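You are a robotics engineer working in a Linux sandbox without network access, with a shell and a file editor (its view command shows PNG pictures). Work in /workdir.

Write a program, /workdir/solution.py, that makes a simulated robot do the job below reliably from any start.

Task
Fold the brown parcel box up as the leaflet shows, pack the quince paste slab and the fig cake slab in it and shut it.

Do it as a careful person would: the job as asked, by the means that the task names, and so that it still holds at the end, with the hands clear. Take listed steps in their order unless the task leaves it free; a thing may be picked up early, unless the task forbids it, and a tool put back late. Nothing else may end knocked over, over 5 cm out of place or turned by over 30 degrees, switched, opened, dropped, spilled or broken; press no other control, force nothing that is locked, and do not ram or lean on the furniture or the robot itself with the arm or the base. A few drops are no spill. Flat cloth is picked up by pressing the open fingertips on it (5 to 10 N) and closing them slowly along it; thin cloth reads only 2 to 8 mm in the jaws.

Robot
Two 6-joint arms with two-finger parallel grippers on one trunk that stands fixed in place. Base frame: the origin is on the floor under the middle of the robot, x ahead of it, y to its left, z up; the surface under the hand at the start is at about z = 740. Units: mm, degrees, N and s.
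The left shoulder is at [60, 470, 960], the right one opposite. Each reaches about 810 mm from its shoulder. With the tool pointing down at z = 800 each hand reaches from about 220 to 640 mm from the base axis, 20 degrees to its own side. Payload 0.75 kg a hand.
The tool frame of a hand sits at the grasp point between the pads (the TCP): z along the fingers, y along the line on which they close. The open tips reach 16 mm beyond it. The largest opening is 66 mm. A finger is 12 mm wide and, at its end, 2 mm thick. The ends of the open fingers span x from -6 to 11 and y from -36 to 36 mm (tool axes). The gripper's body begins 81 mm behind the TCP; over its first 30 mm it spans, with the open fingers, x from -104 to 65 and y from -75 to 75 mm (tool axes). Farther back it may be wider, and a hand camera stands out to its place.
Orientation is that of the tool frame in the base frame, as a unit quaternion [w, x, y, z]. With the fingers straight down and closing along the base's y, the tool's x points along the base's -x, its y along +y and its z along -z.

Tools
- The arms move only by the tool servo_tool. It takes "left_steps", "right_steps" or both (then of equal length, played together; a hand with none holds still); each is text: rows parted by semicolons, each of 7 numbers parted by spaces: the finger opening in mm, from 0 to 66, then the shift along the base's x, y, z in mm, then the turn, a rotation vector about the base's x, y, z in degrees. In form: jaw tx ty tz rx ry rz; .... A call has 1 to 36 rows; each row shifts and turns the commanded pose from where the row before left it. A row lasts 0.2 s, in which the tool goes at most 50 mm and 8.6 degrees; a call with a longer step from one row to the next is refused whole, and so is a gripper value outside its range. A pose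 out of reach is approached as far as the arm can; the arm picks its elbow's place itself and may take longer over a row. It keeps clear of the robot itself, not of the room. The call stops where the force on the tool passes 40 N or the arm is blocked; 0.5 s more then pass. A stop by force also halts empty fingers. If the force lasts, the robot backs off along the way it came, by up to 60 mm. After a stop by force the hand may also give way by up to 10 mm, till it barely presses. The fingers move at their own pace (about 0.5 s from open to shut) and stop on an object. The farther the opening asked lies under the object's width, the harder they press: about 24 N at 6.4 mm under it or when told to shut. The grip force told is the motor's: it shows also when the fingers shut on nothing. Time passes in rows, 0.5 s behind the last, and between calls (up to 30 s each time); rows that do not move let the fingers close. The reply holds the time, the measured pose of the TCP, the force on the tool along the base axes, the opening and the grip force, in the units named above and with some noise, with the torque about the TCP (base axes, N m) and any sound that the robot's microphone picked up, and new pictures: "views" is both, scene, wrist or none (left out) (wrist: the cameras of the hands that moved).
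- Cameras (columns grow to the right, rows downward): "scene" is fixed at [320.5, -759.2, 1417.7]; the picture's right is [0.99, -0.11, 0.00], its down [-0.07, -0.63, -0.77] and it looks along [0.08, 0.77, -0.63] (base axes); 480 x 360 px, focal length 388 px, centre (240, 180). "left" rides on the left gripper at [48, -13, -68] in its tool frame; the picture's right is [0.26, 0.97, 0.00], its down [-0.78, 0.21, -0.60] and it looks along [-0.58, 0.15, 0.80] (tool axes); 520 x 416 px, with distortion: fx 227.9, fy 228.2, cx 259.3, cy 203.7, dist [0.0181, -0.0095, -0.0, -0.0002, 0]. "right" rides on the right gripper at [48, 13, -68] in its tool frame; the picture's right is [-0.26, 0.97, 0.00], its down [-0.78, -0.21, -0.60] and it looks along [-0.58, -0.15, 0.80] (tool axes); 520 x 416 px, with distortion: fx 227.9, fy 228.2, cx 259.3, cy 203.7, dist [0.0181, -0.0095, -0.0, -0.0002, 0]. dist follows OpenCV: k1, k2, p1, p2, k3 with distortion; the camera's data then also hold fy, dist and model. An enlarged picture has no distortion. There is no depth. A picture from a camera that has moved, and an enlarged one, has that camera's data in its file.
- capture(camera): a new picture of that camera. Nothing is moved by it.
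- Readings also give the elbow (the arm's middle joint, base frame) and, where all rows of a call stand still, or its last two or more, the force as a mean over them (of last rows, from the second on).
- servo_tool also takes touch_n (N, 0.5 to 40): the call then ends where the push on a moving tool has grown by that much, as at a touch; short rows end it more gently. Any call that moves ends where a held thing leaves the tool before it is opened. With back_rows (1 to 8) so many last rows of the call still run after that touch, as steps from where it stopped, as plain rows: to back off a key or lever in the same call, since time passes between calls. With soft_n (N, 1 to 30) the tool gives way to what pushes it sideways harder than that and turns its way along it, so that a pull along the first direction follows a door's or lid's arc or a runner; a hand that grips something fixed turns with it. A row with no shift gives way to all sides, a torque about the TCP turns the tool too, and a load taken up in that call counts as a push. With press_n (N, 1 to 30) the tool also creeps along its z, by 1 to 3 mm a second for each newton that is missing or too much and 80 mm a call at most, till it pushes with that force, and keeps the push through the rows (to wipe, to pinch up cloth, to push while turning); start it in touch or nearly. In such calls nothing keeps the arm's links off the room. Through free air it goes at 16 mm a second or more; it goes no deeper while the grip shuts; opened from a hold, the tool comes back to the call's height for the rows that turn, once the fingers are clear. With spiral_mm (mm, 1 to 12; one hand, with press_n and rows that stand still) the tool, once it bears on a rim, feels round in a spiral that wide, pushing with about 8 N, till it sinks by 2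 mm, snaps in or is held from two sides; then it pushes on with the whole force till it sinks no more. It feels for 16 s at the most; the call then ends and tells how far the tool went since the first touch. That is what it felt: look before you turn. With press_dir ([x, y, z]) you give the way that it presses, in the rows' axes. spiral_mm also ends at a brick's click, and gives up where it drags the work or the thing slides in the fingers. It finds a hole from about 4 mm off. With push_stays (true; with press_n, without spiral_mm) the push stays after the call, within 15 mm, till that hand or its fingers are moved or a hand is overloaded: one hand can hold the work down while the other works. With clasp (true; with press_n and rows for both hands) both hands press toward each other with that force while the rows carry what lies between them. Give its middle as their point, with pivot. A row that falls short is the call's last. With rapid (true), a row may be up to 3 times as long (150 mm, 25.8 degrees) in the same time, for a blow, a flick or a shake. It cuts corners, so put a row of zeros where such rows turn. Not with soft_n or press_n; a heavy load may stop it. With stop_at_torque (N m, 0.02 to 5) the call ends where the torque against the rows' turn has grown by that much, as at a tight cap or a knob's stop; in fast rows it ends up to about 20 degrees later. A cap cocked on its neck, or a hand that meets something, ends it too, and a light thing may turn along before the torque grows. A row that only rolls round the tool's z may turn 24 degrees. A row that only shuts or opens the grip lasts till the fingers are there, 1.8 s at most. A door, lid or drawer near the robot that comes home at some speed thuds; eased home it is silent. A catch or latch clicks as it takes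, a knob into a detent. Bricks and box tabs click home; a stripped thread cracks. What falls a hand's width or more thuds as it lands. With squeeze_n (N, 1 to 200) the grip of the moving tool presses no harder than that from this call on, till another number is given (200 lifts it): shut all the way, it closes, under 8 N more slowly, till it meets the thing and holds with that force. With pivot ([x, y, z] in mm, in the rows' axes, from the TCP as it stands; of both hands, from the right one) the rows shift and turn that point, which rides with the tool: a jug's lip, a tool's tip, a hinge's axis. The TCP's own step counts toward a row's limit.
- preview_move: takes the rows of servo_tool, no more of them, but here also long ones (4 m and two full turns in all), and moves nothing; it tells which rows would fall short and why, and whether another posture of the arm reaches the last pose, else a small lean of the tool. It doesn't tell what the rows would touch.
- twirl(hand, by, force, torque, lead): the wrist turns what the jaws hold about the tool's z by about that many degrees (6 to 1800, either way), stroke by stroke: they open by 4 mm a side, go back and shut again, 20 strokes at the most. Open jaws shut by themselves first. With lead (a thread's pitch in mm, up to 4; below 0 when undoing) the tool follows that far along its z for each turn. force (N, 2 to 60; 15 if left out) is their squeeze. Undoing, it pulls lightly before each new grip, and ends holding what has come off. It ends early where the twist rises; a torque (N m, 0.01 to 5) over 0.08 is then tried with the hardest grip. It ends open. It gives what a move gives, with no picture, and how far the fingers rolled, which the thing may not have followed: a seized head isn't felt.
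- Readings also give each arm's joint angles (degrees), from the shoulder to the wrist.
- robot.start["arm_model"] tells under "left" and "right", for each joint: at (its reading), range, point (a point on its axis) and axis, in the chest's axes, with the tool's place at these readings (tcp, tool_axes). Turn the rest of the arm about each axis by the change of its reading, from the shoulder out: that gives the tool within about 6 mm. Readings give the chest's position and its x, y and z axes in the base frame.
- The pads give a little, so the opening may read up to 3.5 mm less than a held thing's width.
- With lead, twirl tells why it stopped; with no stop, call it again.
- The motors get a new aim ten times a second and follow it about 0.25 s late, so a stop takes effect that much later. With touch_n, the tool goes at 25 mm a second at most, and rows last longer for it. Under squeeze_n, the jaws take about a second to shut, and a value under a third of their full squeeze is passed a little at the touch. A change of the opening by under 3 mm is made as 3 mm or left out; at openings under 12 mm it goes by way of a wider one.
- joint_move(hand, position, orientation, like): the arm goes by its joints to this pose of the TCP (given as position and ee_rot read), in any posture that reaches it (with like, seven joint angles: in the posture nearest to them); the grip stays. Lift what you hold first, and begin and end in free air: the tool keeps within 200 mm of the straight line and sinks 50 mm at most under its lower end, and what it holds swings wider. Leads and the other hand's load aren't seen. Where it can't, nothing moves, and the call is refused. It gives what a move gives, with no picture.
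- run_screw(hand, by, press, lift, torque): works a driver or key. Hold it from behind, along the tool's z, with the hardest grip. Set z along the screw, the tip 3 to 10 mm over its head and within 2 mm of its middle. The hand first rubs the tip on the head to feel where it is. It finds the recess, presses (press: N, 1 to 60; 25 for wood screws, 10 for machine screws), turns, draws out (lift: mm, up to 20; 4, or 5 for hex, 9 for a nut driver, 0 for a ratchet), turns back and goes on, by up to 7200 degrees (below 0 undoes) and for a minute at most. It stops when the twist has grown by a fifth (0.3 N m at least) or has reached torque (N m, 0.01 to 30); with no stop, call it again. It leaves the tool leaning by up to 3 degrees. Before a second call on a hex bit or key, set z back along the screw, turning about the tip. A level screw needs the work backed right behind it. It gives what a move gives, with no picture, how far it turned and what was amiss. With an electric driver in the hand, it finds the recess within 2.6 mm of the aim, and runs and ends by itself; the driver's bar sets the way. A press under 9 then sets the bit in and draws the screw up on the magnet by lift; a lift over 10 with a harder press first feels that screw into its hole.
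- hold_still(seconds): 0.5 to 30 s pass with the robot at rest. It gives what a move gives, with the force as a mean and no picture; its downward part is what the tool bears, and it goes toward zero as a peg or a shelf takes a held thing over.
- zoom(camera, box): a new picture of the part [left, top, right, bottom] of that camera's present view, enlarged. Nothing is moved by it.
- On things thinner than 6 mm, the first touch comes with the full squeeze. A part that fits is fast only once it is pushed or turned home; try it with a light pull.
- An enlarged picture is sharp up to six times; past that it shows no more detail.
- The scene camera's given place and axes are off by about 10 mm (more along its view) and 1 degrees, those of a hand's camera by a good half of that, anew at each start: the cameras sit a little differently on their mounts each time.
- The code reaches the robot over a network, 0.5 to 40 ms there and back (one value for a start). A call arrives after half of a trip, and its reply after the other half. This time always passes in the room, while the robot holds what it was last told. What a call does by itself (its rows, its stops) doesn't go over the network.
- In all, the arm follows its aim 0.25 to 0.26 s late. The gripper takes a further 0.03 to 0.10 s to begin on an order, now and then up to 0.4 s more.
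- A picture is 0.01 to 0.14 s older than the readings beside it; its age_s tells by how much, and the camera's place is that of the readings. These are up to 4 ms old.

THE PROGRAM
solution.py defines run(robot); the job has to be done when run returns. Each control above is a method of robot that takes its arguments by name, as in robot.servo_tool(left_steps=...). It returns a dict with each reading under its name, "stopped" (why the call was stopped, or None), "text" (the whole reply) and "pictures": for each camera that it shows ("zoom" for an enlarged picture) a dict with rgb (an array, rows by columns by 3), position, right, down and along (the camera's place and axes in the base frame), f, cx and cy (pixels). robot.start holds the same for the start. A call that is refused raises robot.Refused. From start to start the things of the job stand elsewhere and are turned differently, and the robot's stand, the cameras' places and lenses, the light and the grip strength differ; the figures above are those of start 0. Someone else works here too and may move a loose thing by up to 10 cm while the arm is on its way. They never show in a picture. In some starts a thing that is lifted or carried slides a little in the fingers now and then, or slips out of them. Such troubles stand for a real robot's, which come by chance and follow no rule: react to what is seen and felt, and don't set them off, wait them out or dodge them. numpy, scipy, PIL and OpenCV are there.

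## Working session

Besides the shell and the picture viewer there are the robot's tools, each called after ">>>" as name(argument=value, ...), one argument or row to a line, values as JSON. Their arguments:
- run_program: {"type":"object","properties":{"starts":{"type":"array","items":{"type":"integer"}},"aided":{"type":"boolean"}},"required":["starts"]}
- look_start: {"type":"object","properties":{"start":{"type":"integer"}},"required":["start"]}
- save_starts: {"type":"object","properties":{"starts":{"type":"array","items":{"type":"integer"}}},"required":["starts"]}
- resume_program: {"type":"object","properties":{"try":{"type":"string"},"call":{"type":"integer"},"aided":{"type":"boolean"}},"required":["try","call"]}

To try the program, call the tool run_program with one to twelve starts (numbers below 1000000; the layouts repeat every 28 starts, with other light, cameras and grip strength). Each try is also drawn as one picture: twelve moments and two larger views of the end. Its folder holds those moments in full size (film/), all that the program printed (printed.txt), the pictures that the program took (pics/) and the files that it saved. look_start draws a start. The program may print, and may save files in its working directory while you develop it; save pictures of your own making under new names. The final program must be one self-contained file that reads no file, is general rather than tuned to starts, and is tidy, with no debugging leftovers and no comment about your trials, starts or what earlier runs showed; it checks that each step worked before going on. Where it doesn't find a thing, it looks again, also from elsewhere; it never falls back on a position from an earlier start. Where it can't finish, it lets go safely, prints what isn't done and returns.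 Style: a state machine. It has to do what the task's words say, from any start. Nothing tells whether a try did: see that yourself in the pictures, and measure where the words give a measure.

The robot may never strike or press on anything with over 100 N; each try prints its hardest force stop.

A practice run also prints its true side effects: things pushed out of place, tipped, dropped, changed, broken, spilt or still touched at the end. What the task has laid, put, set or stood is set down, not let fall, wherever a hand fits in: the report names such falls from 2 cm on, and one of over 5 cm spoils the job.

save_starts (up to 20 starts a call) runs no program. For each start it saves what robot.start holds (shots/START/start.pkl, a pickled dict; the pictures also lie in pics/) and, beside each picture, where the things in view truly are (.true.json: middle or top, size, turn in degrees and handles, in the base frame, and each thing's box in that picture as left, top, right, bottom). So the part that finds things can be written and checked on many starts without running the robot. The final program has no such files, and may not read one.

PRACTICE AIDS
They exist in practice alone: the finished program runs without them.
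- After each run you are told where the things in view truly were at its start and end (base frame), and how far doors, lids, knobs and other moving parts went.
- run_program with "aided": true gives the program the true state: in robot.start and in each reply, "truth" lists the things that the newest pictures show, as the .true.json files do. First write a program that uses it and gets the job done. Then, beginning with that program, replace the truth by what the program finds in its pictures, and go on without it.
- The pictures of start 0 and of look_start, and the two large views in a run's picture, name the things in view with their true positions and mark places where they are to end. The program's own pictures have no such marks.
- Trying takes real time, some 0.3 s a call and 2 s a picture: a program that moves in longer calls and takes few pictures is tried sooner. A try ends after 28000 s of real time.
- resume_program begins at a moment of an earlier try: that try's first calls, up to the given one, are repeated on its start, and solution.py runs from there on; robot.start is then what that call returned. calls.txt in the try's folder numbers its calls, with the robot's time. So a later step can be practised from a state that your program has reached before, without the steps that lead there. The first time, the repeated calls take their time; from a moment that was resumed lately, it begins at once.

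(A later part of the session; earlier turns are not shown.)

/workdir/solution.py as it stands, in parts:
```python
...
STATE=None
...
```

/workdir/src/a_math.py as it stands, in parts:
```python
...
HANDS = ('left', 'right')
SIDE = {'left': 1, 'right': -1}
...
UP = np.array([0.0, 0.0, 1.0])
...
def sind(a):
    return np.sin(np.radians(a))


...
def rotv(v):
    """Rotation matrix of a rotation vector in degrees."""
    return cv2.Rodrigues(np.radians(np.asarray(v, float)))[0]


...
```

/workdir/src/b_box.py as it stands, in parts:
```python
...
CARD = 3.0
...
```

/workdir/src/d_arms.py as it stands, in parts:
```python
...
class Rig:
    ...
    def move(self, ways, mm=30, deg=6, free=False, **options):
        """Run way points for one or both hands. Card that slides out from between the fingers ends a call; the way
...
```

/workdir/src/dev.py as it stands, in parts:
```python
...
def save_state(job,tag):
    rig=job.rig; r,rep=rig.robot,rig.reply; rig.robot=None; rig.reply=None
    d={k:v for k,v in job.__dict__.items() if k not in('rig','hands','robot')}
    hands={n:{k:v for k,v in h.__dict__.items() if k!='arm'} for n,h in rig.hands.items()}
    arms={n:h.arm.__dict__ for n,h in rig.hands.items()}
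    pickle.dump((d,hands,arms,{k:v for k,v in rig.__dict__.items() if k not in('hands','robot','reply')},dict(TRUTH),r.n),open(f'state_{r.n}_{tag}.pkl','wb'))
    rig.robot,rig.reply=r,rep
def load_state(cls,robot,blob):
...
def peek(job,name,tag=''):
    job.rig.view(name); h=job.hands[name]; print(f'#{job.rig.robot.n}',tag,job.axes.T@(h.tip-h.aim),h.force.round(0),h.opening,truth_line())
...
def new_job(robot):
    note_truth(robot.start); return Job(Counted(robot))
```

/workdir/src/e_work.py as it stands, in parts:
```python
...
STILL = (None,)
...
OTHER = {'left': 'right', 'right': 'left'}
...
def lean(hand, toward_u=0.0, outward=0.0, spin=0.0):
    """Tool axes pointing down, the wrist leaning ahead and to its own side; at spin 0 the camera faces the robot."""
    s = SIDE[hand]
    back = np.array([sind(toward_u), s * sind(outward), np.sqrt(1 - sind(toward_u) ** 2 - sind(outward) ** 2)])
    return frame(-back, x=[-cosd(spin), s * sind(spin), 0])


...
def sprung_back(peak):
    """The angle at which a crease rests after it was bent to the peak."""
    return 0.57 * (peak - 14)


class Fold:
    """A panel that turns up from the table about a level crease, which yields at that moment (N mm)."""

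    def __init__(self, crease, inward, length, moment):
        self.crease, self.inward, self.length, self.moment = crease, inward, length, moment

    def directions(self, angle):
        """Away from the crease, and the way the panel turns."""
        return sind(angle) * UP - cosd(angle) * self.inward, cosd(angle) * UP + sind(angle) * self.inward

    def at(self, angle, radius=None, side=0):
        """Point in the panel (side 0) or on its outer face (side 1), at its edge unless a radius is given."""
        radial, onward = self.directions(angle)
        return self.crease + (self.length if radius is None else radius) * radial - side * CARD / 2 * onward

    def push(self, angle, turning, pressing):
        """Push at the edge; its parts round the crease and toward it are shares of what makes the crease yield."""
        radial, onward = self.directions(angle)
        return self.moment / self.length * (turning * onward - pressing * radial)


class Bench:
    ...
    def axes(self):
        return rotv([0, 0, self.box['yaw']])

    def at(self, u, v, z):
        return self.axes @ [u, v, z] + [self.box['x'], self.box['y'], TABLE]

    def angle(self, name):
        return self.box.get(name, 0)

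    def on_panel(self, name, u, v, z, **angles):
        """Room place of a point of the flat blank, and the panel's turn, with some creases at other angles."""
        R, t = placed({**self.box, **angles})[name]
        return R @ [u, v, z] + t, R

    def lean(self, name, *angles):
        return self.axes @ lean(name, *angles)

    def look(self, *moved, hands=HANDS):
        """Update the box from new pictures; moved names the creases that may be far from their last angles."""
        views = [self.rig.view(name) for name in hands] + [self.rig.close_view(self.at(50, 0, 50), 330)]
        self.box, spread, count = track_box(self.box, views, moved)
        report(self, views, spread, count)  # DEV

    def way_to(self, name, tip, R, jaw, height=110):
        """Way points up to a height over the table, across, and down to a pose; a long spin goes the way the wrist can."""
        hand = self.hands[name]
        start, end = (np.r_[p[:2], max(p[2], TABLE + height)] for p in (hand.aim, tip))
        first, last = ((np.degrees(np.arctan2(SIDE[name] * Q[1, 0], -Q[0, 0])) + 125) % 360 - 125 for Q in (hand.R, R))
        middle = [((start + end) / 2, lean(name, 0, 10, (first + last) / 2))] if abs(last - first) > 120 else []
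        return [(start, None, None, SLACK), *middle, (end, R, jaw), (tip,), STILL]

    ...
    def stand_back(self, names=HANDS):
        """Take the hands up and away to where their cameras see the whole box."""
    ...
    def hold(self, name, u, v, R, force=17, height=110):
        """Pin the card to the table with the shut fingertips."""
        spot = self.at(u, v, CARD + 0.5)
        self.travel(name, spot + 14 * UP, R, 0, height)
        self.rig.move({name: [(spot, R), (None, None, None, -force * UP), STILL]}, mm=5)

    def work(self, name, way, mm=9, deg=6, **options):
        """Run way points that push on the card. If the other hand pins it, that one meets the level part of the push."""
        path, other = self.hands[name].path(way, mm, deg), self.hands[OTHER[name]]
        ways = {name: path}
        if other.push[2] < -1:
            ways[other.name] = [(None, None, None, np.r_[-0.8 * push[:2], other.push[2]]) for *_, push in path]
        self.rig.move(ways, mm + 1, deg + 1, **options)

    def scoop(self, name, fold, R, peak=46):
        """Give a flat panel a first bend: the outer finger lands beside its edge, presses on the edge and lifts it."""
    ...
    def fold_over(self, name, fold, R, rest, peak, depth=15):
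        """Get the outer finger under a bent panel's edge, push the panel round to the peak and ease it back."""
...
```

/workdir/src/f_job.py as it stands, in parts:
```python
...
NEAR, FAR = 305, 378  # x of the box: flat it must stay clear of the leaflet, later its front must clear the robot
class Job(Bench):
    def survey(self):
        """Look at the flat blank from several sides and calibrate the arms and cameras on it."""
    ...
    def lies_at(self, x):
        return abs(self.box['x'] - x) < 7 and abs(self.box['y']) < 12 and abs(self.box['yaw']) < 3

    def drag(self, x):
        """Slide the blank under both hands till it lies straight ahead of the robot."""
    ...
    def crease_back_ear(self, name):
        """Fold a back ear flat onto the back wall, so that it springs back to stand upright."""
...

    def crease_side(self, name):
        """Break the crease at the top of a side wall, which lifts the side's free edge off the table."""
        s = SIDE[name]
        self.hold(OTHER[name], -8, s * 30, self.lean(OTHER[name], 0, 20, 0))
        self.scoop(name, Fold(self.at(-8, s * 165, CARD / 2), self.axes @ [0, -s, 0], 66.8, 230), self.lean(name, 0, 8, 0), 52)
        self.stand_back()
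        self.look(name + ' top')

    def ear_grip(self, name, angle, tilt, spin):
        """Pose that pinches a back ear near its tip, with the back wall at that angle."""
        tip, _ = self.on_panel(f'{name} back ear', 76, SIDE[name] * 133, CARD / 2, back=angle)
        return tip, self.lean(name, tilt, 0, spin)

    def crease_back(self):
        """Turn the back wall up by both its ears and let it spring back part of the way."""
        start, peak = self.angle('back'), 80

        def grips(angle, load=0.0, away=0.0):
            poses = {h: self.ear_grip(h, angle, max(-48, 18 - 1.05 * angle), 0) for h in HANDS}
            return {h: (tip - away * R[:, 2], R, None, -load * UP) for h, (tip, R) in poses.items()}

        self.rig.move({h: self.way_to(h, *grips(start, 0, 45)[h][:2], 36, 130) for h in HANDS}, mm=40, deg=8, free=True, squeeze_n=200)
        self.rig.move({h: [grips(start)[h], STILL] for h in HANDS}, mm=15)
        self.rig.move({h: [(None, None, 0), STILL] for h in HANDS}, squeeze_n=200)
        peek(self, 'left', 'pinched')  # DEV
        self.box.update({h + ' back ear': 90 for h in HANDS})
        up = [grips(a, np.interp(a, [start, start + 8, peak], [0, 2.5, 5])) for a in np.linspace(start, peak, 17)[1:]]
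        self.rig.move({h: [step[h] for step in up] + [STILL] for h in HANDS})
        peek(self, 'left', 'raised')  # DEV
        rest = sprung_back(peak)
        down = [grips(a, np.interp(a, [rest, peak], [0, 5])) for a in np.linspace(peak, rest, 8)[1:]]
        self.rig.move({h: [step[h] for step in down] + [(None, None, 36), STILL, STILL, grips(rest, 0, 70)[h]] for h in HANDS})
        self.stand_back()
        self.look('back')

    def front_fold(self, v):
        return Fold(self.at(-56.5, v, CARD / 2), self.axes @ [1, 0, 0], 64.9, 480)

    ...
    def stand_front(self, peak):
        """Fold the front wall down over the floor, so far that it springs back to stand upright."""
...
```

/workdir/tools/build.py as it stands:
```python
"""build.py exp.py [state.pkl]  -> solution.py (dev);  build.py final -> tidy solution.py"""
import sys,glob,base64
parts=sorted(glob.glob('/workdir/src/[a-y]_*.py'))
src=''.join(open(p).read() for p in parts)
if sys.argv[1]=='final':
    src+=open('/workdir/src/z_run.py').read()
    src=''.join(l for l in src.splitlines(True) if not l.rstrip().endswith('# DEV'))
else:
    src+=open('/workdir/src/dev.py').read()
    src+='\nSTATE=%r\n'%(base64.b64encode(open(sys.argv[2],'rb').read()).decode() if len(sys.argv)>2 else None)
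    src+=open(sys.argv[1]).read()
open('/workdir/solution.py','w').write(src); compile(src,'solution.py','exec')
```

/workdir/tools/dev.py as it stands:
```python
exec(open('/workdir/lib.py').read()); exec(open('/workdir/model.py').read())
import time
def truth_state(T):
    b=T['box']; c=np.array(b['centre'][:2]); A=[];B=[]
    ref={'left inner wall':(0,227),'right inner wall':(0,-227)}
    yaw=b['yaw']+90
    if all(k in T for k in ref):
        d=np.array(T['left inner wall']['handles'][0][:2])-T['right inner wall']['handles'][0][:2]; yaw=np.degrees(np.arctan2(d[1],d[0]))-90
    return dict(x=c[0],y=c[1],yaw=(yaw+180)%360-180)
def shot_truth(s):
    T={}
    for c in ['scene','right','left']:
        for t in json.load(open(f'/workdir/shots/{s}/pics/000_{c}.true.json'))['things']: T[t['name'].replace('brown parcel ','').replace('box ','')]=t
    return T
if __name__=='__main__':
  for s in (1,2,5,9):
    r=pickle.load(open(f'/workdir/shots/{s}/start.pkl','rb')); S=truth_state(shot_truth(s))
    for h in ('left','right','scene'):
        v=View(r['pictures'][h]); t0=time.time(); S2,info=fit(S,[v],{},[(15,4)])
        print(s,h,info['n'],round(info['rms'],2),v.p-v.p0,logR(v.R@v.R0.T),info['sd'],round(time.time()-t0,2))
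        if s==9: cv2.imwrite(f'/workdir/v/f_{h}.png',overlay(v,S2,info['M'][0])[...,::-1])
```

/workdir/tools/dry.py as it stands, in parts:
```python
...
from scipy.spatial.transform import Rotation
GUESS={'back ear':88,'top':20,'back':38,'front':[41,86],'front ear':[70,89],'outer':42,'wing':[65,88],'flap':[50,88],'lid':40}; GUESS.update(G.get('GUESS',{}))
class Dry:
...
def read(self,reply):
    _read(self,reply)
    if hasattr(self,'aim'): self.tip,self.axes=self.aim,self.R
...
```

View /workdir/v/a.png

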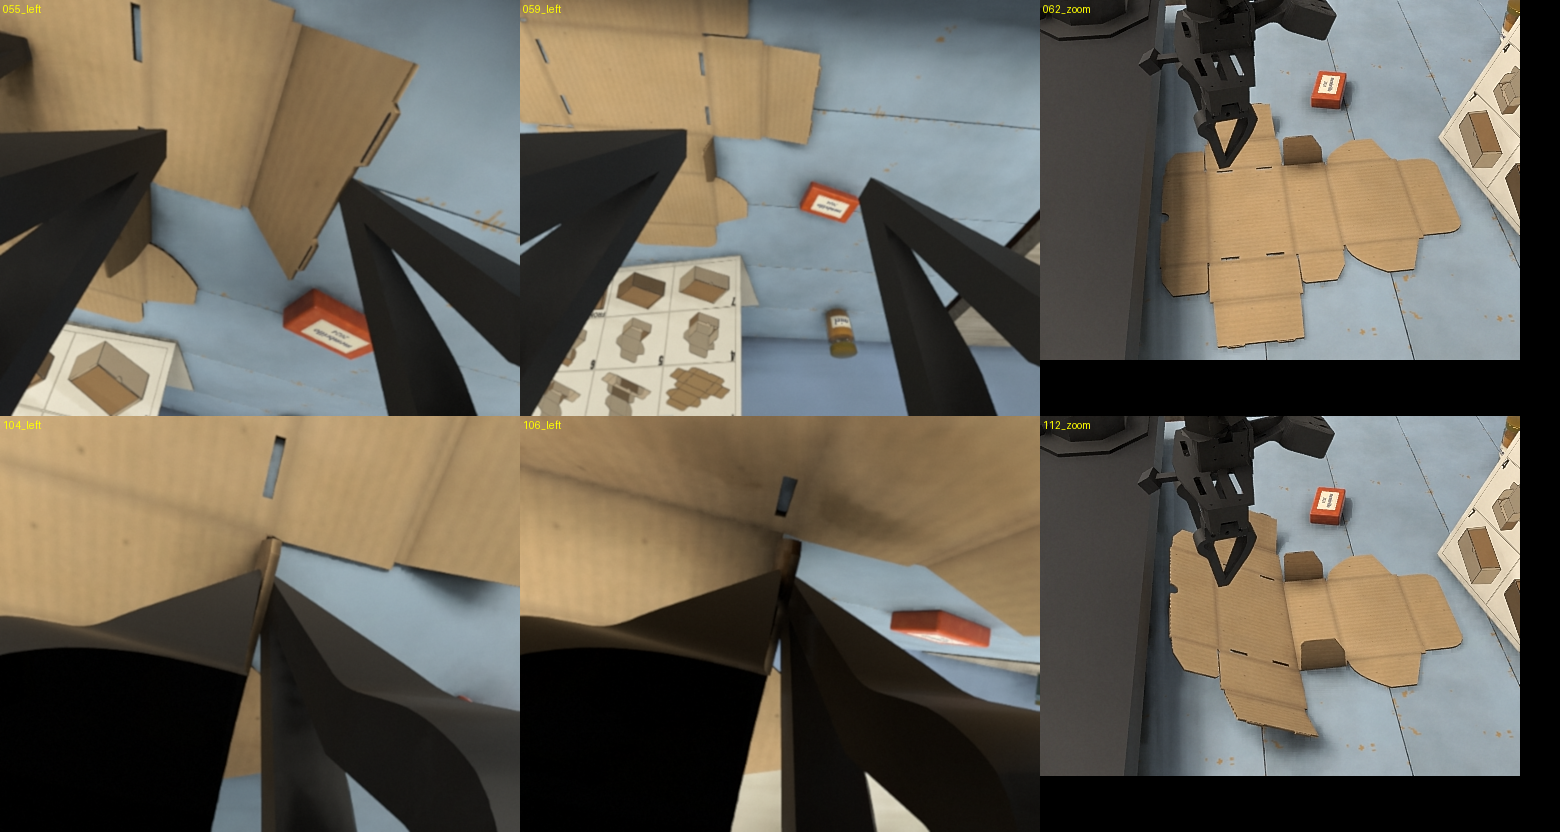

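```bash
cd /workdir && for r in 053 054 055 056; do echo "--- $r"; sed -n '/^STATE=/,$p' runs/${r}_start0/solution.py | tail -n +2 | cut -c1-240; cut -c1-220 runs/${r}_start0/printed.txt | tail -14; done; cat tools/env.py tools/posture.py
```

```text
--- 053
def run(robot):
    job=load_state(Job,robot,STATE); rig=job.rig; n='right'; h=job.hands[n]
    job.box.update(x=360,y=3,yaw=0)
    R=job.lean(n,0,0,180)
    rig.move({n:[(job.at(-18,-93,90),R),(job.at(-82,-100,120),R,66),(job.at(-82,-100,120),job.lean(n,0,0,60)),(job.at(-82,-100,120),job.lean(n,0,0,-40)),(job.at(-36,-85,90),job.lean(n,-5,0,-80)),STILL,STILL]},free=True)
    closeup(job,n,job.at(-30,-91,3),22)
    closeup(job,n,job.at(0,-91,3),60)
    save_state(job,'look')
#180 zoom  T[360,3,741 y0 t0] back=91 lbe=91 li=81 lt=9 ri=110 ro=90 rt=69
#182 zoom  T[360,3,741 y0 t0] back=91 lbe=91 li=81 lt=9 ri=110 ro=90 rt=69
--- 054
def run(robot):
    job=load_state(Job,robot,STATE); rig=job.rig; n='right'; h=job.hands[n]
    def p(tag): rig.view(n); print(tag,rig.robot.n,job.axes.T@(h.tip-job.at(0,0,0)),h.force,*[TRUTH[k]['now'] for k in('right outer','right top','right inner')])
    R=job.lean(n,-5,0,-90)
    rig.move({n:[(job.at(-32,-88,82),R,0),STILL,STILL]},free=True); p('over')
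    for z in (72,68,64,60,56,52,48):
        if not rig.move({n:[(job.at(-32,-88,z),),STILL]},mm=2): break
        p(f'z{z}')
    rig.move({n:[(job.at(-32,-88,85),),STILL]},free=True); p('off')
    rig.move({n:[(job.at(-36,-85,90),job.lean(n,-5,0,-80),66),STILL,STILL]},free=True)
    closeup(job,n,job.at(-30,-91,3),22)
    save_state(job,'look')
over 184 [-33.9 -87.7  81.3] [ 2.9  4.8 -1.6] 89.9 69.3 109.6
z72 186 [-31.1 -89.   73.5] [-0.1  0.7  3.3] 89.9 69.3 109.6
z68 188 [-30.5 -89.5  69.7] [0.  1.6 2.1] 89.9 69.3 109.6
z64 190 [-30.4 -89.3  69.2] [-1.3 -1.6 16.9] 89.9 70.4 108.6
z60 192 [-30.2 -89.1  69. ] [-3.7 -4.2 20.1] 89.8 71.3 107.7
z56 194 [-30.  -89.   68.9] [-6.2 -7.7 27.4] 89.8 72.1 107.0
z52 196 [-29.9 -89.   68.9] [-9.4 -9.8 32.7] 89.7 72.6 106.5
NOTE stopped in row 3 (right hand): the force on the tool passed its limit at 48 N (the reading []
off 200 [-32.6 -88.7  77.9] [ 1.   1.  -4.8] 89.8 70.9 108.1
#203 zoom  T[360,2,742 y-1 t0] back=91 lbe=91 li=81 lt=9 ri=108 ro=90 rt=71
--- 055
def run(robot):
    job=load_state(Job,robot,STATE); rig=job.rig; n='right'; h=job.hands[n]
    def p(tag): rig.view(n); print(tag,rig.robot.n,job.axes.T@(h.tip-job.at(0,0,0)),h.force,h.opening,*[TRUTH[k]['now'] for k in('right outer','right top','right inner')])
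    job.roll_side(n); p('rolled')
    a=h.aim
    for sq in (12,6,4.5,3.5):
        rig.move({n:[(None,None,0)]*4},squeeze_n=sq); p(f'sq{sq}')
    for d in (5,10,15):
        rig.move({n:[(a-d*UP,),STILL]},mm=2); p(f'down{d}')
#150 upright [-0.1 -0.2  0.3] [-3. -4.  2.] 63.8 T[360,0,742 y0 t0] back=92 lbe=90 li=81 lt=9 rbe=89 ri=11 ro=72 rt=33 rw=-3
#152 broken [ 1.2 -1.2  0.6] [-3. -6.  6.] 64.0 T[360,0,741 y0 t0] back=92 lbe=90 li=81 lt=9 rbe=89 ri=19 ro=81 rt=76 rw=-2
#154 half [ 2.3 -1.7  0. ] [-3. -6.  4.] 44.2 T[360,0,741 y0 t0] back=91 lbe=90 li=81 lt=9 rbe=90 ri=41 ro=90 rt=98
#156 down [ 1.2 -2.1  0.6] [ -3. -10.   6.] 28.3 T[360,1,741 y0 t0] back=91 lbe=90 li=81 lt=9 rbe=90 ri=62 ro=90 rt=98
#158 pinch [ 0.3 -1.5  1.2] [1. 4. 3.] 8.3 T[360,1,741 y0 t0] back=91 lbe=90 li=81 lt=9 rbe=90 ri=111 ro=90 rt=69
rolled 159 [-17.7 -96.2  16.2] [1.2 3.7 3.2] 8.3 90.0 69.3 110.8
sq12 161 [-17.7 -96.2  16.2] [3.7 7.2 2.2] 8.5 90.0 69.3 110.7
sq6 163 [-17.7 -96.2  16.2] [4.1 6.9 0.5] 8.8 90.0 69.3 110.7
sq4.5 165 [-17.7 -96.2  16.2] [3.6 7.3 1.8] 9.0 90.0 69.3 110.7
sq3.5 167 [-17.7 -96.3  16.2] [4.7 7.5 2. ] 9.0 90.0 69.3 110.7
down5 169 [-17.8 -96.2  11.6] [-2.1  0.5  6.2] 9.2 90.0 69.6 110.5
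down10 171 [-17.9 -96.4   6.8] [-0.7  0.6  6.3] 9.5 90.0 69.7 110.3
down15 173 [-17.9 -96.5   2.1] [-2.9  0.3  8. ] 9.5 90.0 69.7 110.3
--- 056
def run(robot):
    job=load_state(Job,robot,STATE); rig=job.rig; n='right'; h=job.hands[n]; L=job.hands['left']
    def p(tag): rig.view(n); rig.view('scene'); print(tag,rig.robot.n,job.axes.T@(h.tip-job.at(0,0,0)),h.force,L.force,*[TRUTH[k]['now'] for k in('back','right outer','right top','right inner')])
    R=job.lean(n,-5,0,-90)
    rig.move({n:[(job.at(-32,-88,82),R,0),STILL,STILL]},free=True); p('over')
    L.sync(); a=L.aim
    for d in (1,2.5):
        rig.move({'left':[(a+d*UP+[0.5*d,0,0],),STILL,STILL]}); p(f'ease{d}')
    for z in (68,62,56):
        if not rig.move({n:[(job.at(-32,-88,z),),STILL]},mm=2): break
        p(f'z{z}')
    rig.move({n:[(job.at(-32,-88,85),),STILL]},free=True); p('off')
    rig.move({'left':[(None,None,30),STILL,STILL]}); p('let go')
    job.lift_off('left',height=120); p('away')
    snap(job); save_state(job,'free')
over 206 [-32.7 -89.5  84.2] [-1.2 -0.7  2.1] [0.1 0.2 0.8] 91.3 89.8 70.9 108.1
ease1 209 [-32.6 -91.1  83.2] [-1.4 -0.8  1. ] [ 0.6 -0.6  0.4] 91.0 89.8 72.7 106.4
ease2.5 212 [-32.6 -91.1  83.2] [-0.9 -0.9  1.9] [-1.6  1.3  0.2] 90.7 89.8 73.7 105.4
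z68 215 [-31.9 -89.8  69.2] [-1.2 -2.   3.2] [-1.9 -0.1  0.3] 90.6 89.8 75.2 104.0
NOTE  ['heard=click, click', 'SOUND heard: click, click']
z62 218 [-31.  -87.9  68.3] [-2.2 -1.9 11.5] [-0.7  0.6 -0.2] 90.6 90.4 81.0 98.5
z56 221 [-29.9 -86.6  67.5] [-3.6 -2.4 16. ] [1.2 0.1 0.4] 90.6 90.5 87.9 92.3
off 224 [-31.3 -87.7  83.1] [ 0.7  2.8 -2.6] [ 0.   0.7 -0.2] 90.6 89.6 87.1 92.2
let go 227 [-31.2 -87.6  83.3] [ 1.   3.3 -2.7] [-1.3  0.1 -3.1] 90.5 89.6 87.1 92.2
away 230 [-31.2 -87.6  83.3] [ 1.7  2.5 -3.8] [ 0.1  1.  -3.3] 90.5 89.6 87.1 92.2
#231  T[362,4,741 y-1 t0] back=90 lbe=86 li=81 lt=9 ri=92 ro=90 rt=87 r:e[0.1 0.1 0.2]F[ 2.  2. -4.]
import glob,json
exec(''.join(open(p).read() for p in sorted(glob.glob('/workdir/src/[a-y]_*.py')))+open('/workdir/src/dev.py').read())
def shot(s):
    TRUTH.clear()
    for c in ['scene','right','left']: note_truth({'truth':json.load(open(f'/workdir/shots/{s}/pics/000_{c}.true.json'))['things']})
    return pickle.load(open(f'/workdir/shots/{s}/start.pkl','rb'))
class Fake:
    def __init__(s,r): s.start=r
def posture(self, tip, R, flipped):
    """Joint angles for a pose, with the wrist bent the usual way or the other."""
    best = (np.inf, None)
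    for roll in (-130, -45, 45, 130):
        for twist in (-120, 0, 120):
            seed = np.array([35, 30, 110, roll, -50 if flipped else 50, twist], float)
            q, miss = self.arm.inverse(tip - R @ TIP, R, seed)
            best = min(best, (miss + 100 * ((q[4] < 0) != flipped), q), key=lambda pair: pair[0])
            if best[0] < 0.1:
                return best[1]
    return best[1]

Hand.posture=posture
```

```bash
cd /workdir && python3 - <<'EOF'
import re
p='src/e_work.py'; s=open(p).read()
old=s[s.index('class Fold:'):s.index('    def at(self, angle, radius')]
new='''class Fold:
    """A panel that turns about its crease, which yields at that moment (N mm). Flat, it points against inward;
    at 90 degrees it points up."""

    def __init__(self, crease, inward, length, moment, up=UP):
        self.crease, self.inward, self.length, self.moment, self.up = crease, inward, length, moment, up

    def turn(self, angle):
        return rotv(np.cross(self.up, self.inward) * angle)

    def directions(self, angle):
        """Away from the crease, and the way the panel turns."""
        return self.turn(angle) @ -self.inward, self.turn(angle) @ self.up

'''
s=s.replace(old,new)
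s=s.rstrip('\n')+'''

    def twist(self, folds, poses, peak):
        """Pinch the flat tabs on both sides of an upright panel. Each hand in turn bends its tab; the other holds."""
        def grip(name, angle, away=0):
            R = folds[name].turn(angle) @ poses[name]
            return folds[name].at(angle) - away * R[:, 2], R

        self.rig.move({h: self.way_to(h, *grip(h, 0, 50), 40, 130) for h in folds}, mm=40, deg=8, free=True, squeeze_n=200)
        self.rig.move({h: [grip(h, 0), STILL] for h in folds}, mm=15)
        self.rig.move({h: [(None, None, 0), STILL] for h in folds})
        rest = sprung_back(peak) - 5
        for name in folds:
            peek(self, name, 'pinched')  # DEV
            self.rig.move({name: [grip(name, a) for a in np.linspace(0, peak, 20)] + [STILL]}, deg=8)
            peek(self, name, 'twisted')  # DEV
            self.rig.move({name: [grip(name, a) for a in np.linspace(peak, rest, 11)]}, deg=8)
        self.rig.move({h: [(None, None, 30), STILL, STILL, grip(h, rest, 60)] for h in folds})

    def crimp(self, folds, poses, radius=32):
        """Push bent tabs round with one finger and pinch them flat against their panel, which the other finger backs.

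        Returns the gap that was left between the fingers of each hand."""
        def place(name, angle, gap=0, away=0):
            fold, R = folds[name], poses[name]
            finger = fold.at(angle, radius, 1) - (4 + gap) * fold.inward
            jaw = radius * sind(max(angle, 90)) + np.interp(angle, [90, 150], [10, 3])
            return finger - jaw / 2 * fold.up - away * R[:, 2], R, jaw

        self.rig.move({h: self.way_to(h, *place(h, 45, 16, 55), 130) for h in folds}, mm=40, deg=8, free=True, squeeze_n=200)
        self.rig.move({h: [place(h, 45, 16), STILL] for h in folds}, mm=15)
        peek(self, 'left', 'beside')  # DEV
        self.rig.move({h: [place(h, a) for a in range(45, 151, 7)] + [STILL] for h in folds}, mm=6)
        peek(self, 'left', 'round')  # DEV
        self.rig.move({h: [(*place(h, 172)[:2], 0), STILL, STILL] for h in folds}, squeeze_n=16)
        for h in folds: peek(self, h, 'crimped')  # DEV
        gaps = {h: self.hands[h].opening for h in folds}
        self.rig.move({h: [place(h, a) for a in range(150, 79, -10)] + [place(h, 80, 12), place(h, 80, 12, 60)] for h in folds},
                      squeeze_n=200)
        return gaps
'''
open(p,'w').write(s)

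p='src/f_job.py'; s=open(p).read()
a=s.index('    def crease_side'); b=s.index('    def front_fold')
s=s[:a]+'''    def ear_grip(self, name, angle, tilt, spin):
        """Pose that pinches a back ear near its tip, with the back wall at that angle."""
        tip, _ = self.on_panel(f'{name} back ear', 76 + spin / 18, SIDE[name] * 134, CARD / 2, back=angle, **{f'{name} back ear': 90})
        return tip, self.lean(name, tilt, 0, spin)

    def crease_back(self):
        """Turn the back wall up by both its ears and let it spring back part of the way."""
        start, peak, rest = self.angle('back'), 98, 52

        def grips(angle, load=0.0, away=0.0):
            poses = {h: self.ear_grip(h, angle, max(-48, 18 - 1.05 * angle), 0) for h in HANDS}
            return {h: (tip - away * R[:, 2], R, None, -load * UP) for h, (tip, R) in poses.items()}

        self.rig.move({h: self.way_to(h, *grips(start, 0, 45)[h][:2], 36, 130) for h in HANDS}, mm=40, deg=8, free=True, squeeze_n=200)
        self.rig.move({h: [grips(start)[h], STILL] for h in HANDS}, mm=15)
        self.rig.move({h: [(None, None, 0), STILL] for h in HANDS})
        peek(self, 'left', 'pinched')  # DEV
        up = [grips(a, np.interp(a, [start, start + 8, peak], [0, 3, 7])) for a in np.linspace(start, peak, 19)[1:]]
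        self.rig.move({h: [step[h] for step in up] + [STILL] for h in HANDS})
        peek(self, 'left', 'raised')  # DEV
        down = [grips(a, np.interp(a, [rest, peak], [1, 7])) for a in np.linspace(peak, rest, 9)[1:]]
        self.rig.move({h: [step[h] for step in down] + [STILL] for h in HANDS})
        peek(self, 'left', 'eased')  # DEV
        self.rig.move({h: [(None, None, 36), STILL, STILL, grips(rest, 0, 70)[h]] for h in HANDS})
        self.stand_back()
        self.look('back')

'''+s[b:].rstrip('\n')+'''

    def front_ear_folds(self):
        folds = {}
        for h, s in SIDE.items():
            crease, R = self.on_panel('front', -90, s * 95, CARD / 2)
            folds[h] = Fold(crease, self.axes @ [0, -s, 0], 39, 160, self.axes[:, 0])
        return folds

    def bend_front_ears(self):
        self.twist(self.front_ear_folds(), {h: self.lean(h, 0, 0, -90) for h in HANDS}, 132)
        self.stand_back()
        self.look('front', *(h + ' front ear' for h in HANDS))

    def fold_front_ears(self):
        gaps = self.crimp(self.front_ear_folds(), {h: self.lean(h, 0, 15, -90) for h in HANDS})
        self.box.update({h + ' front ear': 90 for h in HANDS if gaps[h] > 4})
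        self.stand_back()
        self.look('front', *(h + ' front ear' for h in HANDS))

    def crease_side(self, name):
        """Lift a side off the table and push it nearly upright."""
        s, wall = SIDE[name], name + ' outer'
        self.hold(OTHER[name], -8, s * 20, self.lean(OTHER[name], 0, 15, 0), height=130)
        fold = Fold(self.at(-8, s * 98.2, CARD / 2), self.axes @ [0, -s, 0], 133.6, 230)
        if self.angle(wall) < 10:
            self.scoop(name, fold, self.lean(name, 0, 8, 0))
        self.fold_over(name, fold, self.lean(name, 0, 25, 0), max(15, self.angle(wall)), 82)
        self.stand_back()
        self.look(wall, name + ' top')
'''
open(p,'w').write(s)
EOF
cat > exp.py <<'EOF'
def run(robot):
    job=load_state(Job,robot,STATE) if STATE else new_job(robot)
    if not STATE: job.survey(); save_state(job,'cal')
    def step(tag,work,done,tries=2):
        if tag in job.__dict__.setdefault('past',[]): return True
        for i in range(tries):
            if done(): break
            print('==',tag); work()
        if done(): job.past.append(tag)
        save_state(job,tag); return done()
    A=job.angle
    (step('near',lambda:job.drag(NEAR),lambda:job.lies_at(NEAR))
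     and all(step(h[0]+'be',lambda:job.crease_back_ear(h),lambda:A(h+' back ear')>80) for h in HANDS)
     and step('back',job.crease_back,lambda:A('back')>34)
     and step('far',lambda:job.drag(FAR),lambda:job.lies_at(FAR))
     and step('front',job.crease_front,lambda:A('front')>32)
     and step('stand',lambda:job.stand_front(164),lambda:A('front')>81)
     and step('bend',job.bend_front_ears,lambda:min(A(h+' front ear') for h in HANDS)>40,1)
     and step('ears',job.fold_front_ears,lambda:min(A(h+' front ear') for h in HANDS)>80,1)
     and all(step(h[0]+'side',lambda:job.crease_side(h),lambda:A(h+' outer')>25,1) for h in HANDS))
EOF
sed -i "s/'top':20,'back':38/'top':0,'back':42/" tools/dry.py
python3 tools/build.py exp.py runs/067_start0/state_35_lbe.pkl && python3 tools/dry.py | grep -v '^ \.'
```

```text
== rbe
== back
== far
== front
== stand
== bend
== ears
== lside
== rside
1548 rows
```

>>> resume_program(
  try="067_start0",
  call=35,
  aided=true,
)

```text
start 0: the program ran to its end; ended at 129 s after 43 calls; force stops 0; side effects: none; picture: runs/068_start0/film.png
truly, at the start (base frame, mm): brown parcel box middle [331.0, 38.0, 741.0], turned -89.0 degrees; quince paste slab middle [463.0, 295.0, 750.0], turned -106.0 degrees; brown parcel box inside top [335.0, 38.0, 743.0], turned -89.0 degrees; fig cake slab middle [377.0, -335.0, 750.0], turned -114.0 degrees; brown parcel box left back ear middle [416.0, 160.0, 741.0], turned to 0.0 degrees (shut 90.0, open 0.0); brown parcel box right wall top middle [334.0, -129.0, 741.0], turned to 0.0 degrees (shut 90.0, open 0.0); brown parcel box right inner wall middle [335.0, -164.0, 741.0], turned to 0.0 degrees (shut 90.0, open 0.0); brown parcel box left wall top middle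 [327.0, 205.0, 741.0], turned to 0.0 degrees (shut 90.0, open 0.0); brown parcel box left inner wall middle [326.0, 240.0, 741.0], turned to 0.0 degrees (shut 90.0, open 0.0); brown parcel box right outer wall middle [334.0, -93.0, 741.0], turned to -0.0 degrees (shut 90.0, open 0.0); brown parcel box left outer wall middle [328.0, 169.0, 741.0], turned to -0.0 degrees (shut 90.0, open 0.0); brown parcel box right front ear middle [246.0, -84.0, 741.0], turned to -0.0 degrees (shut 90.0, open 0.0); brown parcel box left lid wing middle [505.0, 153.0, 741.0], turned to 0.0 degrees (shut 90.0, open 0.0); brown parcel box right back ear middle [421.0, -80.0, 741.0], turned to 0.0 degrees (shut 90.0, open 0.0); brown parcel box left front ear middle [241.0, 156.0, 741.0], turned to -0.0 degrees (shut 90.0, open 0.0); brown parcel box back wall middle [420.0, 40.0, 741.0], turned to -0.0 degrees (shut 90.0, open 0.0)
truly, at the end (base frame, mm): brown parcel box middle [332.0, 10.0, 773.0], turned -89.0 degrees; quince paste slab middle [463.0, 295.0, 750.0], turned -106.0 degrees; brown parcel box inside top [336.0, 10.0, 772.0], turned -89.0 degrees; fig cake slab middle [377.0, -335.0, 750.0], turned -114.0 degrees; brown parcel box right front ear middle [261.0, -111.0, 821.0], turned to 0.7 degrees (shut 90.0, open 0.0); brown parcel box left front ear middle [256.0, 129.0, 821.0], turned to 0.1 degrees (shut 90.0, open 0.0); brown parcel box right inner wall middle [335.0, -192.0, 773.0], turned to -0.0 degrees (shut 90.0, open 0.0); brown parcel box right wall top middle [335.0, -156.0, 773.0], turned to 0.0 degrees (shut 90.0, open 0.0); brown parcel box left inner wall middle [328.0, 212.0, 773.0], turned to -0.1 degrees (shut 90.0, open 0.0); brown parcel box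 left wall top middle [328.0, 177.0, 773.0], turned to -0.0 degrees (shut 90.0, open 0.0); brown parcel box right outer wall middle [334.0, -121.0, 773.0], turned to 0.0 degrees (shut 90.0, open 0.0); brown parcel box left outer wall middle [329.0, 141.0, 773.0], turned to 0.1 degrees (shut 90.0, open 0.0); brown parcel box front wall middle [257.0, 9.0, 822.0], turned to 0.5 degrees (shut 90.0, open 0.0); brown parcel box left back ear middle [408.0, 108.0, 767.0], turned to 88.0 degrees (shut 90.0, open 0.0); brown parcel box right back ear middle [412.0, -84.0, 767.0], turned to 88.8 degrees (shut 90.0, open 0.0); brown parcel box left lid wing middle [497.0, 125.0, 742.0], turned to 0.0 degrees (shut 90.0, open 0.0)
truly, parts that move: brown parcel box left back ear turns from 90 (shut) to 0 (open) degrees: 0 at the start, 0 to 172 on the way, 88 at the end; brown parcel box right wall top turns from 90 (shut) to 0 (open) degrees: 0 at the start, 0 to 0.1 on the way, 0 at the end; brown parcel box right inner wall turns from 90 (shut) to 0 (open) degrees: 0 at the start, 0 to 0 on the way, -0 at the end; brown parcel box left wall top turns from 90 (shut) to 0 (open) degrees: 0 at the start, 0 to 0.1 on the way, -0 at the end; brown parcel box left inner wall turns from 90 (shut) to 0 (open) degrees: 0 at the start, -0.1 to 0 on the way, -0.1 at the end; brown parcel box right outer wall turns from 90 (shut) to 0 (open) degrees: -0 at the start, -0 to 0.6 on the way, 0 at the end; brown parcel box left outer wall turns from 90 (shut) to 0 (open) degrees: -0 at the start, -0 to 0.5 on the way, 0.1 at the end; brown parcel box right front ear turns from 90 (shut) to 0 (open) degrees: -0 at the start, -0 to 0.7 on the way, 0.7 at the end
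== rbe
   down [-0.4 -2.9 -1.1]
#43 scooped [-0.2 -4.8 -2.4] [ -6. -15.  10.] 65.9 T[310,8,742 y1 t0] lbe=90 rbe=50
#47 peak [ 0.5 -1.2 -2. ] [-4. -5.  8.] 32.2 T[310,8,742 y1 t0] lbe=90 rbe=172
  look#52 705 x=312.2/310.0 y=6.5/7.0 yaw=0.5/1.0 lbe=90.9/90.1 rbe=98.4/89.6~5 
== back
#56 pinched [-1.6  0.7 -0.8] [ 4. -3.  4.] 2.0 T[310,7,742 y1 t0] lbe=90 rbe=90
NOTE  ["right hand out of reach, approached as far as the arm can=row 18 (row 18: the arm would meet the robot's body; short by 3.0 mm and 0.0 degrees)"]
#58 raised [0.5 0.9 7.8] [-0. -1. 14.] 2.2 T[305,8,741 y0 t0] back=82 lbe=88 rbe=87
#60 eased [-1.1  0.9  1.7] [-1. -2. -3.] 2.1 T[322,7,750 y1 t5] back=65 lbe=88 rbe=88
  look#65 475 x=318.7/324.0 y=8.5/9.0 yaw=0.8/1.0 lbe=89.9/88.1 rbe=98.4/87.6~2 back=-0.3/32.1 
== back
#69 pinched [-3.3  0.4 -0.1] [ 4. -3.  2.] 2.0 T[324,9,772 y1 t32] back=32 lbe=89 rbe=90
#71 raised [-2.5  2.8  3.2] [-1.  1. 10.] 2.2 T[312,10,741 y2 t0] back=87 lbe=86 rbe=88
#73 eased [-2.5  1.6 -0.4] [-0. -0. -4.] 2.0 T[331,10,750 y2 t5] back=70 lbe=88 rbe=89
  look#78 472 x=325.5/332.0 y=10.2/10.0 yaw=0.8/1.0 lbe=89.0/88.0 rbe=98.3/88.8~2 back=-0.3/33.3
```

```bash
cd /workdir && python3 - <<'EOF'
p='src/f_job.py'; s=open(p).read()
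a=s.index('    def crease_back(self)'); b=s.index('    def front_fold')
s=s[:a]+'''    def crease_back(self):
        """Turn the back wall up by both its ears, as far as the wrists can follow, and ease it back to rest."""
        start = self.angle('back')
        peak = min(94, start + 68)
        rest = sprung_back(peak - 4) + 3

        def grips(angle, load=0.0, away=0.0):
            poses = {h: self.ear_grip(h, angle, 22 - (angle - start), 0) for h in HANDS}
            return {h: (tip - away * R[:, 2], R, None, -load * UP) for h, (tip, R) in poses.items()}

        self.rig.move({h: self.way_to(h, *grips(start, 0, 45)[h][:2], 36, 130) for h in HANDS}, mm=40, deg=8, free=True, squeeze_n=200)
        self.rig.move({h: [grips(start)[h], STILL] for h in HANDS}, mm=15)
        self.rig.move({h: [(None, None, 0), STILL] for h in HANDS})
        peek(self, 'left', 'pinched')  # DEV
        up = [grips(a, np.interp(a, [start, start + 8, peak], [0, 2, 6])) for a in np.linspace(start, peak, 17)[1:]]
        self.rig.move({h: [step[h] for step in up] + [STILL] for h in HANDS})
        peek(self, 'left', 'raised')  # DEV
        down = [grips(a, np.interp(a, [rest, peak], [1, 6])) for a in np.linspace(peak, rest, 13)[1:]]
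        self.rig.move({h: [step[h] for step in down] + [STILL] for h in HANDS})
        peek(self, 'left', 'eased')  # DEV
        self.rig.move({h: [(None, None, 36), STILL, STILL, grips(rest, 0, 70)[h]] for h in HANDS})
        self.stand_back()
        self.look('back')

'''+s[b:]
open(p,'w').write(s)
EOF
sed -i "s/lambda:A('back')>34)/lambda:A('back')>39,3)/" exp.py
sed -i "s/'back':42/'back':[30,44]/" tools/dry.py
python3 tools/build.py exp.py runs/068_start0/state_52_rbe.pkl && python3 tools/dry.py | grep -v '^ \.'
```

```text
== back
== back
== far
== front
== stand
== bend
== ears
== lside
== rside
1479 rows
```

>>> resume_program(
  try="068_start0",
  call=52,
  aided=true,
)

```text
start 0: the program crashed; ended at 193 s after 55 calls; force stops 1, the hardest at 40 N; side effects: sweet box front is still touched; picture: runs/069_start0/film.png
truly, at the start (base frame, mm): brown parcel box middle [331.0, 38.0, 741.0], turned -89.0 degrees; quince paste slab middle [463.0, 295.0, 750.0], turned -106.0 degrees; brown parcel box inside top [335.0, 38.0, 743.0], turned -89.0 degrees; fig cake slab middle [377.0, -335.0, 750.0], turned -114.0 degrees; brown parcel box left back ear middle [416.0, 160.0, 741.0], turned to 0.0 degrees (shut 90.0, open 0.0); brown parcel box right wall top middle [334.0, -129.0, 741.0], turned to 0.0 degrees (shut 90.0, open 0.0); brown parcel box right inner wall middle [335.0, -164.0, 741.0], turned to 0.0 degrees (shut 90.0, open 0.0); brown parcel box left wall top middle [327.0, 205.0, 741.0], turned to 0.0 degrees (shut 90.0, open 0.0); brown parcel box left inner wall middle [326.0, 240.0, 741.0], turned to 0.0 degrees (shut 90.0, open 0.0); brown parcel box right outer wall middle [334.0, -93.0, 741.0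], turned to -0.0 degrees (shut 90.0, open 0.0); brown parcel box left outer wall middle [328.0, 169.0, 741.0], turned to -0.0 degrees (shut 90.0, open 0.0); brown parcel box right front ear middle [246.0, -84.0, 741.0], turned to -0.0 degrees (shut 90.0, open 0.0); brown parcel box left lid wing middle [505.0, 153.0, 741.0], turned to 0.0 degrees (shut 90.0, open 0.0); brown parcel box right back ear middle [421.0, -80.0, 741.0], turned to 0.0 degrees (shut 90.0, open 0.0); brown parcel box left front ear middle [241.0, 156.0, 741.0], turned to -0.0 degrees (shut 90.0, open 0.0); brown parcel box back wall middle [420.0, 40.0, 741.0], turned to -0.0 degrees (shut 90.0, open 0.0)
truly, at the end (base frame, mm): brown parcel box middle [378.0, -2.0, 741.0], turned -88.0 degrees; quince paste slab middle [463.0, 295.0, 750.0], turned -106.0 degrees; brown parcel box inside top [382.0, -2.0, 743.0], turned -88.0 degrees; fig cake slab middle [377.0, -335.0, 750.0], turned -114.0 degrees; brown parcel box front wall middle [348.0, -3.0, 760.0], turned to 146.0 degrees (shut 90.0, open 0.0); brown parcel box back wall middle [460.0, 1.0, 761.0], turned to 36.0 degrees (shut 90.0, open 0.0); brown parcel box right back ear middle [448.0, -95.0, 780.0], turned to 89.2 degrees (shut 90.0, open 0.0); brown parcel box left front ear middle [337.0, 115.0, 767.0], turned to -24.2 degrees (shut 90.0, open 0.0); brown parcel box left back ear middle [441.0, 96.0, 780.0], turned to 88.5 degrees (shut 90.0, open 0.0); brown parcel box left outer wall middle [373.0, 129.0, 742.0], turned to 0.6 degrees (shut 90.0, open 0.0); brown parcel box right outer wall middle [382.0, -133.0, 742.0], turned to 0.4 degrees (shut 90.0, open 0.0); brown parcel box right front ear middle [345.0, -121.0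, 767.0], turned to -24.2 degrees (shut 90.0, open 0.0); brown parcel box left wall top middle [372.0, 165.0, 742.0], turned to 0.1 degrees (shut 90.0, open 0.0); brown parcel box lid middle [531.0, 3.0, 812.0], turned to -0.2 degrees (shut 90.0, open 0.0); brown parcel box right wall top middle [383.0, -168.0, 742.0], turned to 0.1 degrees (shut 90.0, open 0.0); brown parcel box right lid wing middle [535.0, -108.0, 812.0], turned to 0.1 degrees (shut 90.0, open 0.0)
truly, parts that move: brown parcel box left back ear turns from 90 (shut) to 0 (open) degrees: 0 at the start, 0 to 90.1 on the way, 88.5 at the end; brown parcel box right wall top turns from 90 (shut) to 0 (open) degrees: 0 at the start, 0 to 0.1 on the way, 0.1 at the end; brown parcel box right inner wall turns from 90 (shut) to 0 (open) degrees: 0 at the start, 0 to 0 on the way, 0 at the end; brown parcel box left wall top turns from 90 (shut) to 0 (open) degrees: 0 at the start, 0 to 0.1 on the way, 0.1 at the end; brown parcel box left inner wall turns from 90 (shut) to 0 (open) degrees: 0 at the start, -0.1 to 0 on the way, -0.1 at the end; brown parcel box right outer wall turns from 90 (shut) to 0 (open) degrees: -0 at the start, -0 to 1 on the way, 0.4 at the end; brown parcel box left outer wall turns from 90 (shut) to 0 (open) degrees: -0 at the start, -0 to 0.6 on the way, 0.6 at the end; brown parcel box right front ear turns from 90 (shut) to 0 (open) degrees: -0 at the start, -26.8 to 1.1 on the way, -24.2 at the end
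88 rbe=90
  look#65 558 x=310.8/309.0 y=7.7/8.0 yaw=0.8/1.0 back=26.5/26.6 lbe=89.1/88.2 rbe=98.4/89.6~2 
== back
#69 pinched [-2.5  0.4  1.3] [-4.  4.  3.] 2.0 T[308,8,742 y1 t0] back=27 lbe=89 rbe=90
#71 raised [-4.3  2.1  0.1] [ 1. -6.  4.] 2.0 T[306,8,742 y1 t0] lbe=86 rbe=87
#73 eased [-3.2  0.9  1.5] [-5.  5.  1.] 2.0 T[308,8,741 y2 t0] back=45 lbe=88 rbe=89
  look#78 571 x=310.4/308.0 y=7.2/7.0 yaw=1.4/2.0 back=39.6/39.5 lbe=88.7/88.5 rbe=98.3/89.2~2 
== far
  look#84 496 x=375.0/373.0 y=-1.0/0.0 yaw=0.7/1.0 back=35.9/36.1 lbe=88.7/88.5 rbe=98.3/89.2~2 
== front
   down [ 0.1 -0.2  0.5]
#92 scooped [14.7  2.9  2.7] [-7. -1.  1.] 65.9 T[374,1,741 y1 t0] back=36 front=63 lbe=88 rbe=89
#96 peak [ 8.6  3.3 -3.1] [-9.  6.  1.] 35.6 T[374,1,741 y1 t0] back=36 front=86 lbe=88 rbe=89
  look#101 502 x=375.5/373.0 y=-1.6/-1.0 yaw=0.8/1.0 front=42.2/41.2 back=35.8/36.1 lbe=88.4/88.5 rbe=98.2/89.2~2 
== stand
NOTE stopped in row 20 (right hand): the force on the tool passed its limit at 40 N (the readin []
Traceback (most recent call last):
  File "solution.py", line 984, in run
    and step('stand',lambda:job.stand_front(164),lambda:A('front')>81)
        ~~~~^^^^^^^^^^^^^^^^^^^^^^^^^^^^^^^^^^^^^^^^^^^^^^^^^^^^^^^^^^
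  File "solution.py", line 975, in step
    print('==',tag); work()
                     ~~~~^^
  File "solution.py", line 984, in <lambda>
    and step('stand',lambda:job.stand_front(164),lambda:A('front')>81)
                            ~~~~~~~~~~~~~~~^^^^^
  File "solution.py", line 845, in stand_front
    self.fold_over('left', self.front_fold(35), self.lean('left', -12, 22, 90), self.angle('front'), peak)
    ~~~~~~~~~~~~~~^^^^^^^^^^^^^^^^^^^^^^^^^^^^^^^^^^^^^^^^^^^^^^^^^^^^^^^^^^^^^^^^^^^^^^^^^^^^^^^^^^^^^^^^
  File "solution.py", line 696, in fold_over
    self.work(name, way + [STILL], squeeze_n=10)
    ~~~~~~~~~^^^^^^^^^^^^^^^^^^^^^^^^^^^^^^^^^^^
  File "solution.py", line 659, in work
    self.rig.move(ways, mm + 1, deg + 1, **options)
    ~~~~~~~~~~~~~^^^^^^^^^^^^^^^^^^^^^^^^^^^^^^^^^^
  File "solution.py", line 478, in move
    raise Hitch(stop)
<run_path>.Hitch: stopped in row 20 (right hand): the force on the tool passed its limit at 40 N (the readings are from after the stop); the commanded pose is now the measured one
```

```bash
cd /workdir && ls runs/069_start0/film runs/069_start0; tail -5 runs/069_start0/calls.txt | cut -c1-300; head -12 runs/069_start0/printed.txt | cut -c1-200
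```

```text
runs/069_start0:
calls.txt
film
film.png
o065.jpg
o078.jpg
o084.jpg
o101.jpg
pics
printed.txt
solution.py
state_101_front.pkl
state_78_back.pkl
state_84_far.pkl

runs/069_start0/film:
00_63s.png
01_73s.png
02_79s.png
03_93s.png
04_98s.png
05_114s.png
06_120s.png
07_137s.png
08_146s.png
09_162s.png
10_176s.png
11_193s.png
103 183.3 s servo_tool
104 186.9 s servo_tool
105 187.8 s servo_tool
106 192.3 s servo_tool
107 193.4 s hold_still
== back
#56 pinched [-3.5  1.2 -4.6] [ 7. -6.  1.] 2.0 T[309,8,742 y1 t0] lbe=90 rbe=90
#58 raised [-4.5  2.4 -1.8] [ 2. -5.  2.] 2.2 T[304,7,742 y2 t1] back=67 lbe=86 rbe=88
#60 eased [-2.3  1.   1. ] [-5.  5.  0.] 2.0 T[309,7,745 y1 t1] back=30 lbe=88 rbe=90
  look#65 558 x=310.8/309.0 y=7.7/8.0 yaw=0.8/1.0 back=26.5/26.6 lbe=89.1/88.2 rbe=98.4/89.6~2 
== back
#69 pinched [-2.5  0.4  1.3] [-4.  4.  3.] 2.0 T[308,8,742 y1 t0] back=27 lbe=89 rbe=90
#71 raised [-4.3  2.1  0.1] [ 1. -6.  4.] 2.0 T[306,8,742 y1 t0] lbe=86 rbe=87
#73 eased [-3.2  0.9  1.5] [-5.  5.  1.] 2.0 T[308,8,741 y2 t0] back=45 lbe=88 rbe=89
  look#78 571 x=310.4/308.0 y=7.2/7.0 yaw=1.4/2.0 back=39.6/39.5 lbe=88.7/88.5 rbe=98.3/89.2~2 
== far
  look#84 496 x=375.0/373.0 y=-1.0/0.0 yaw=0.7/1.0 back=35.9/36.1 lbe=88.7/88.5 rbe=98.3/89.2~2 
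```

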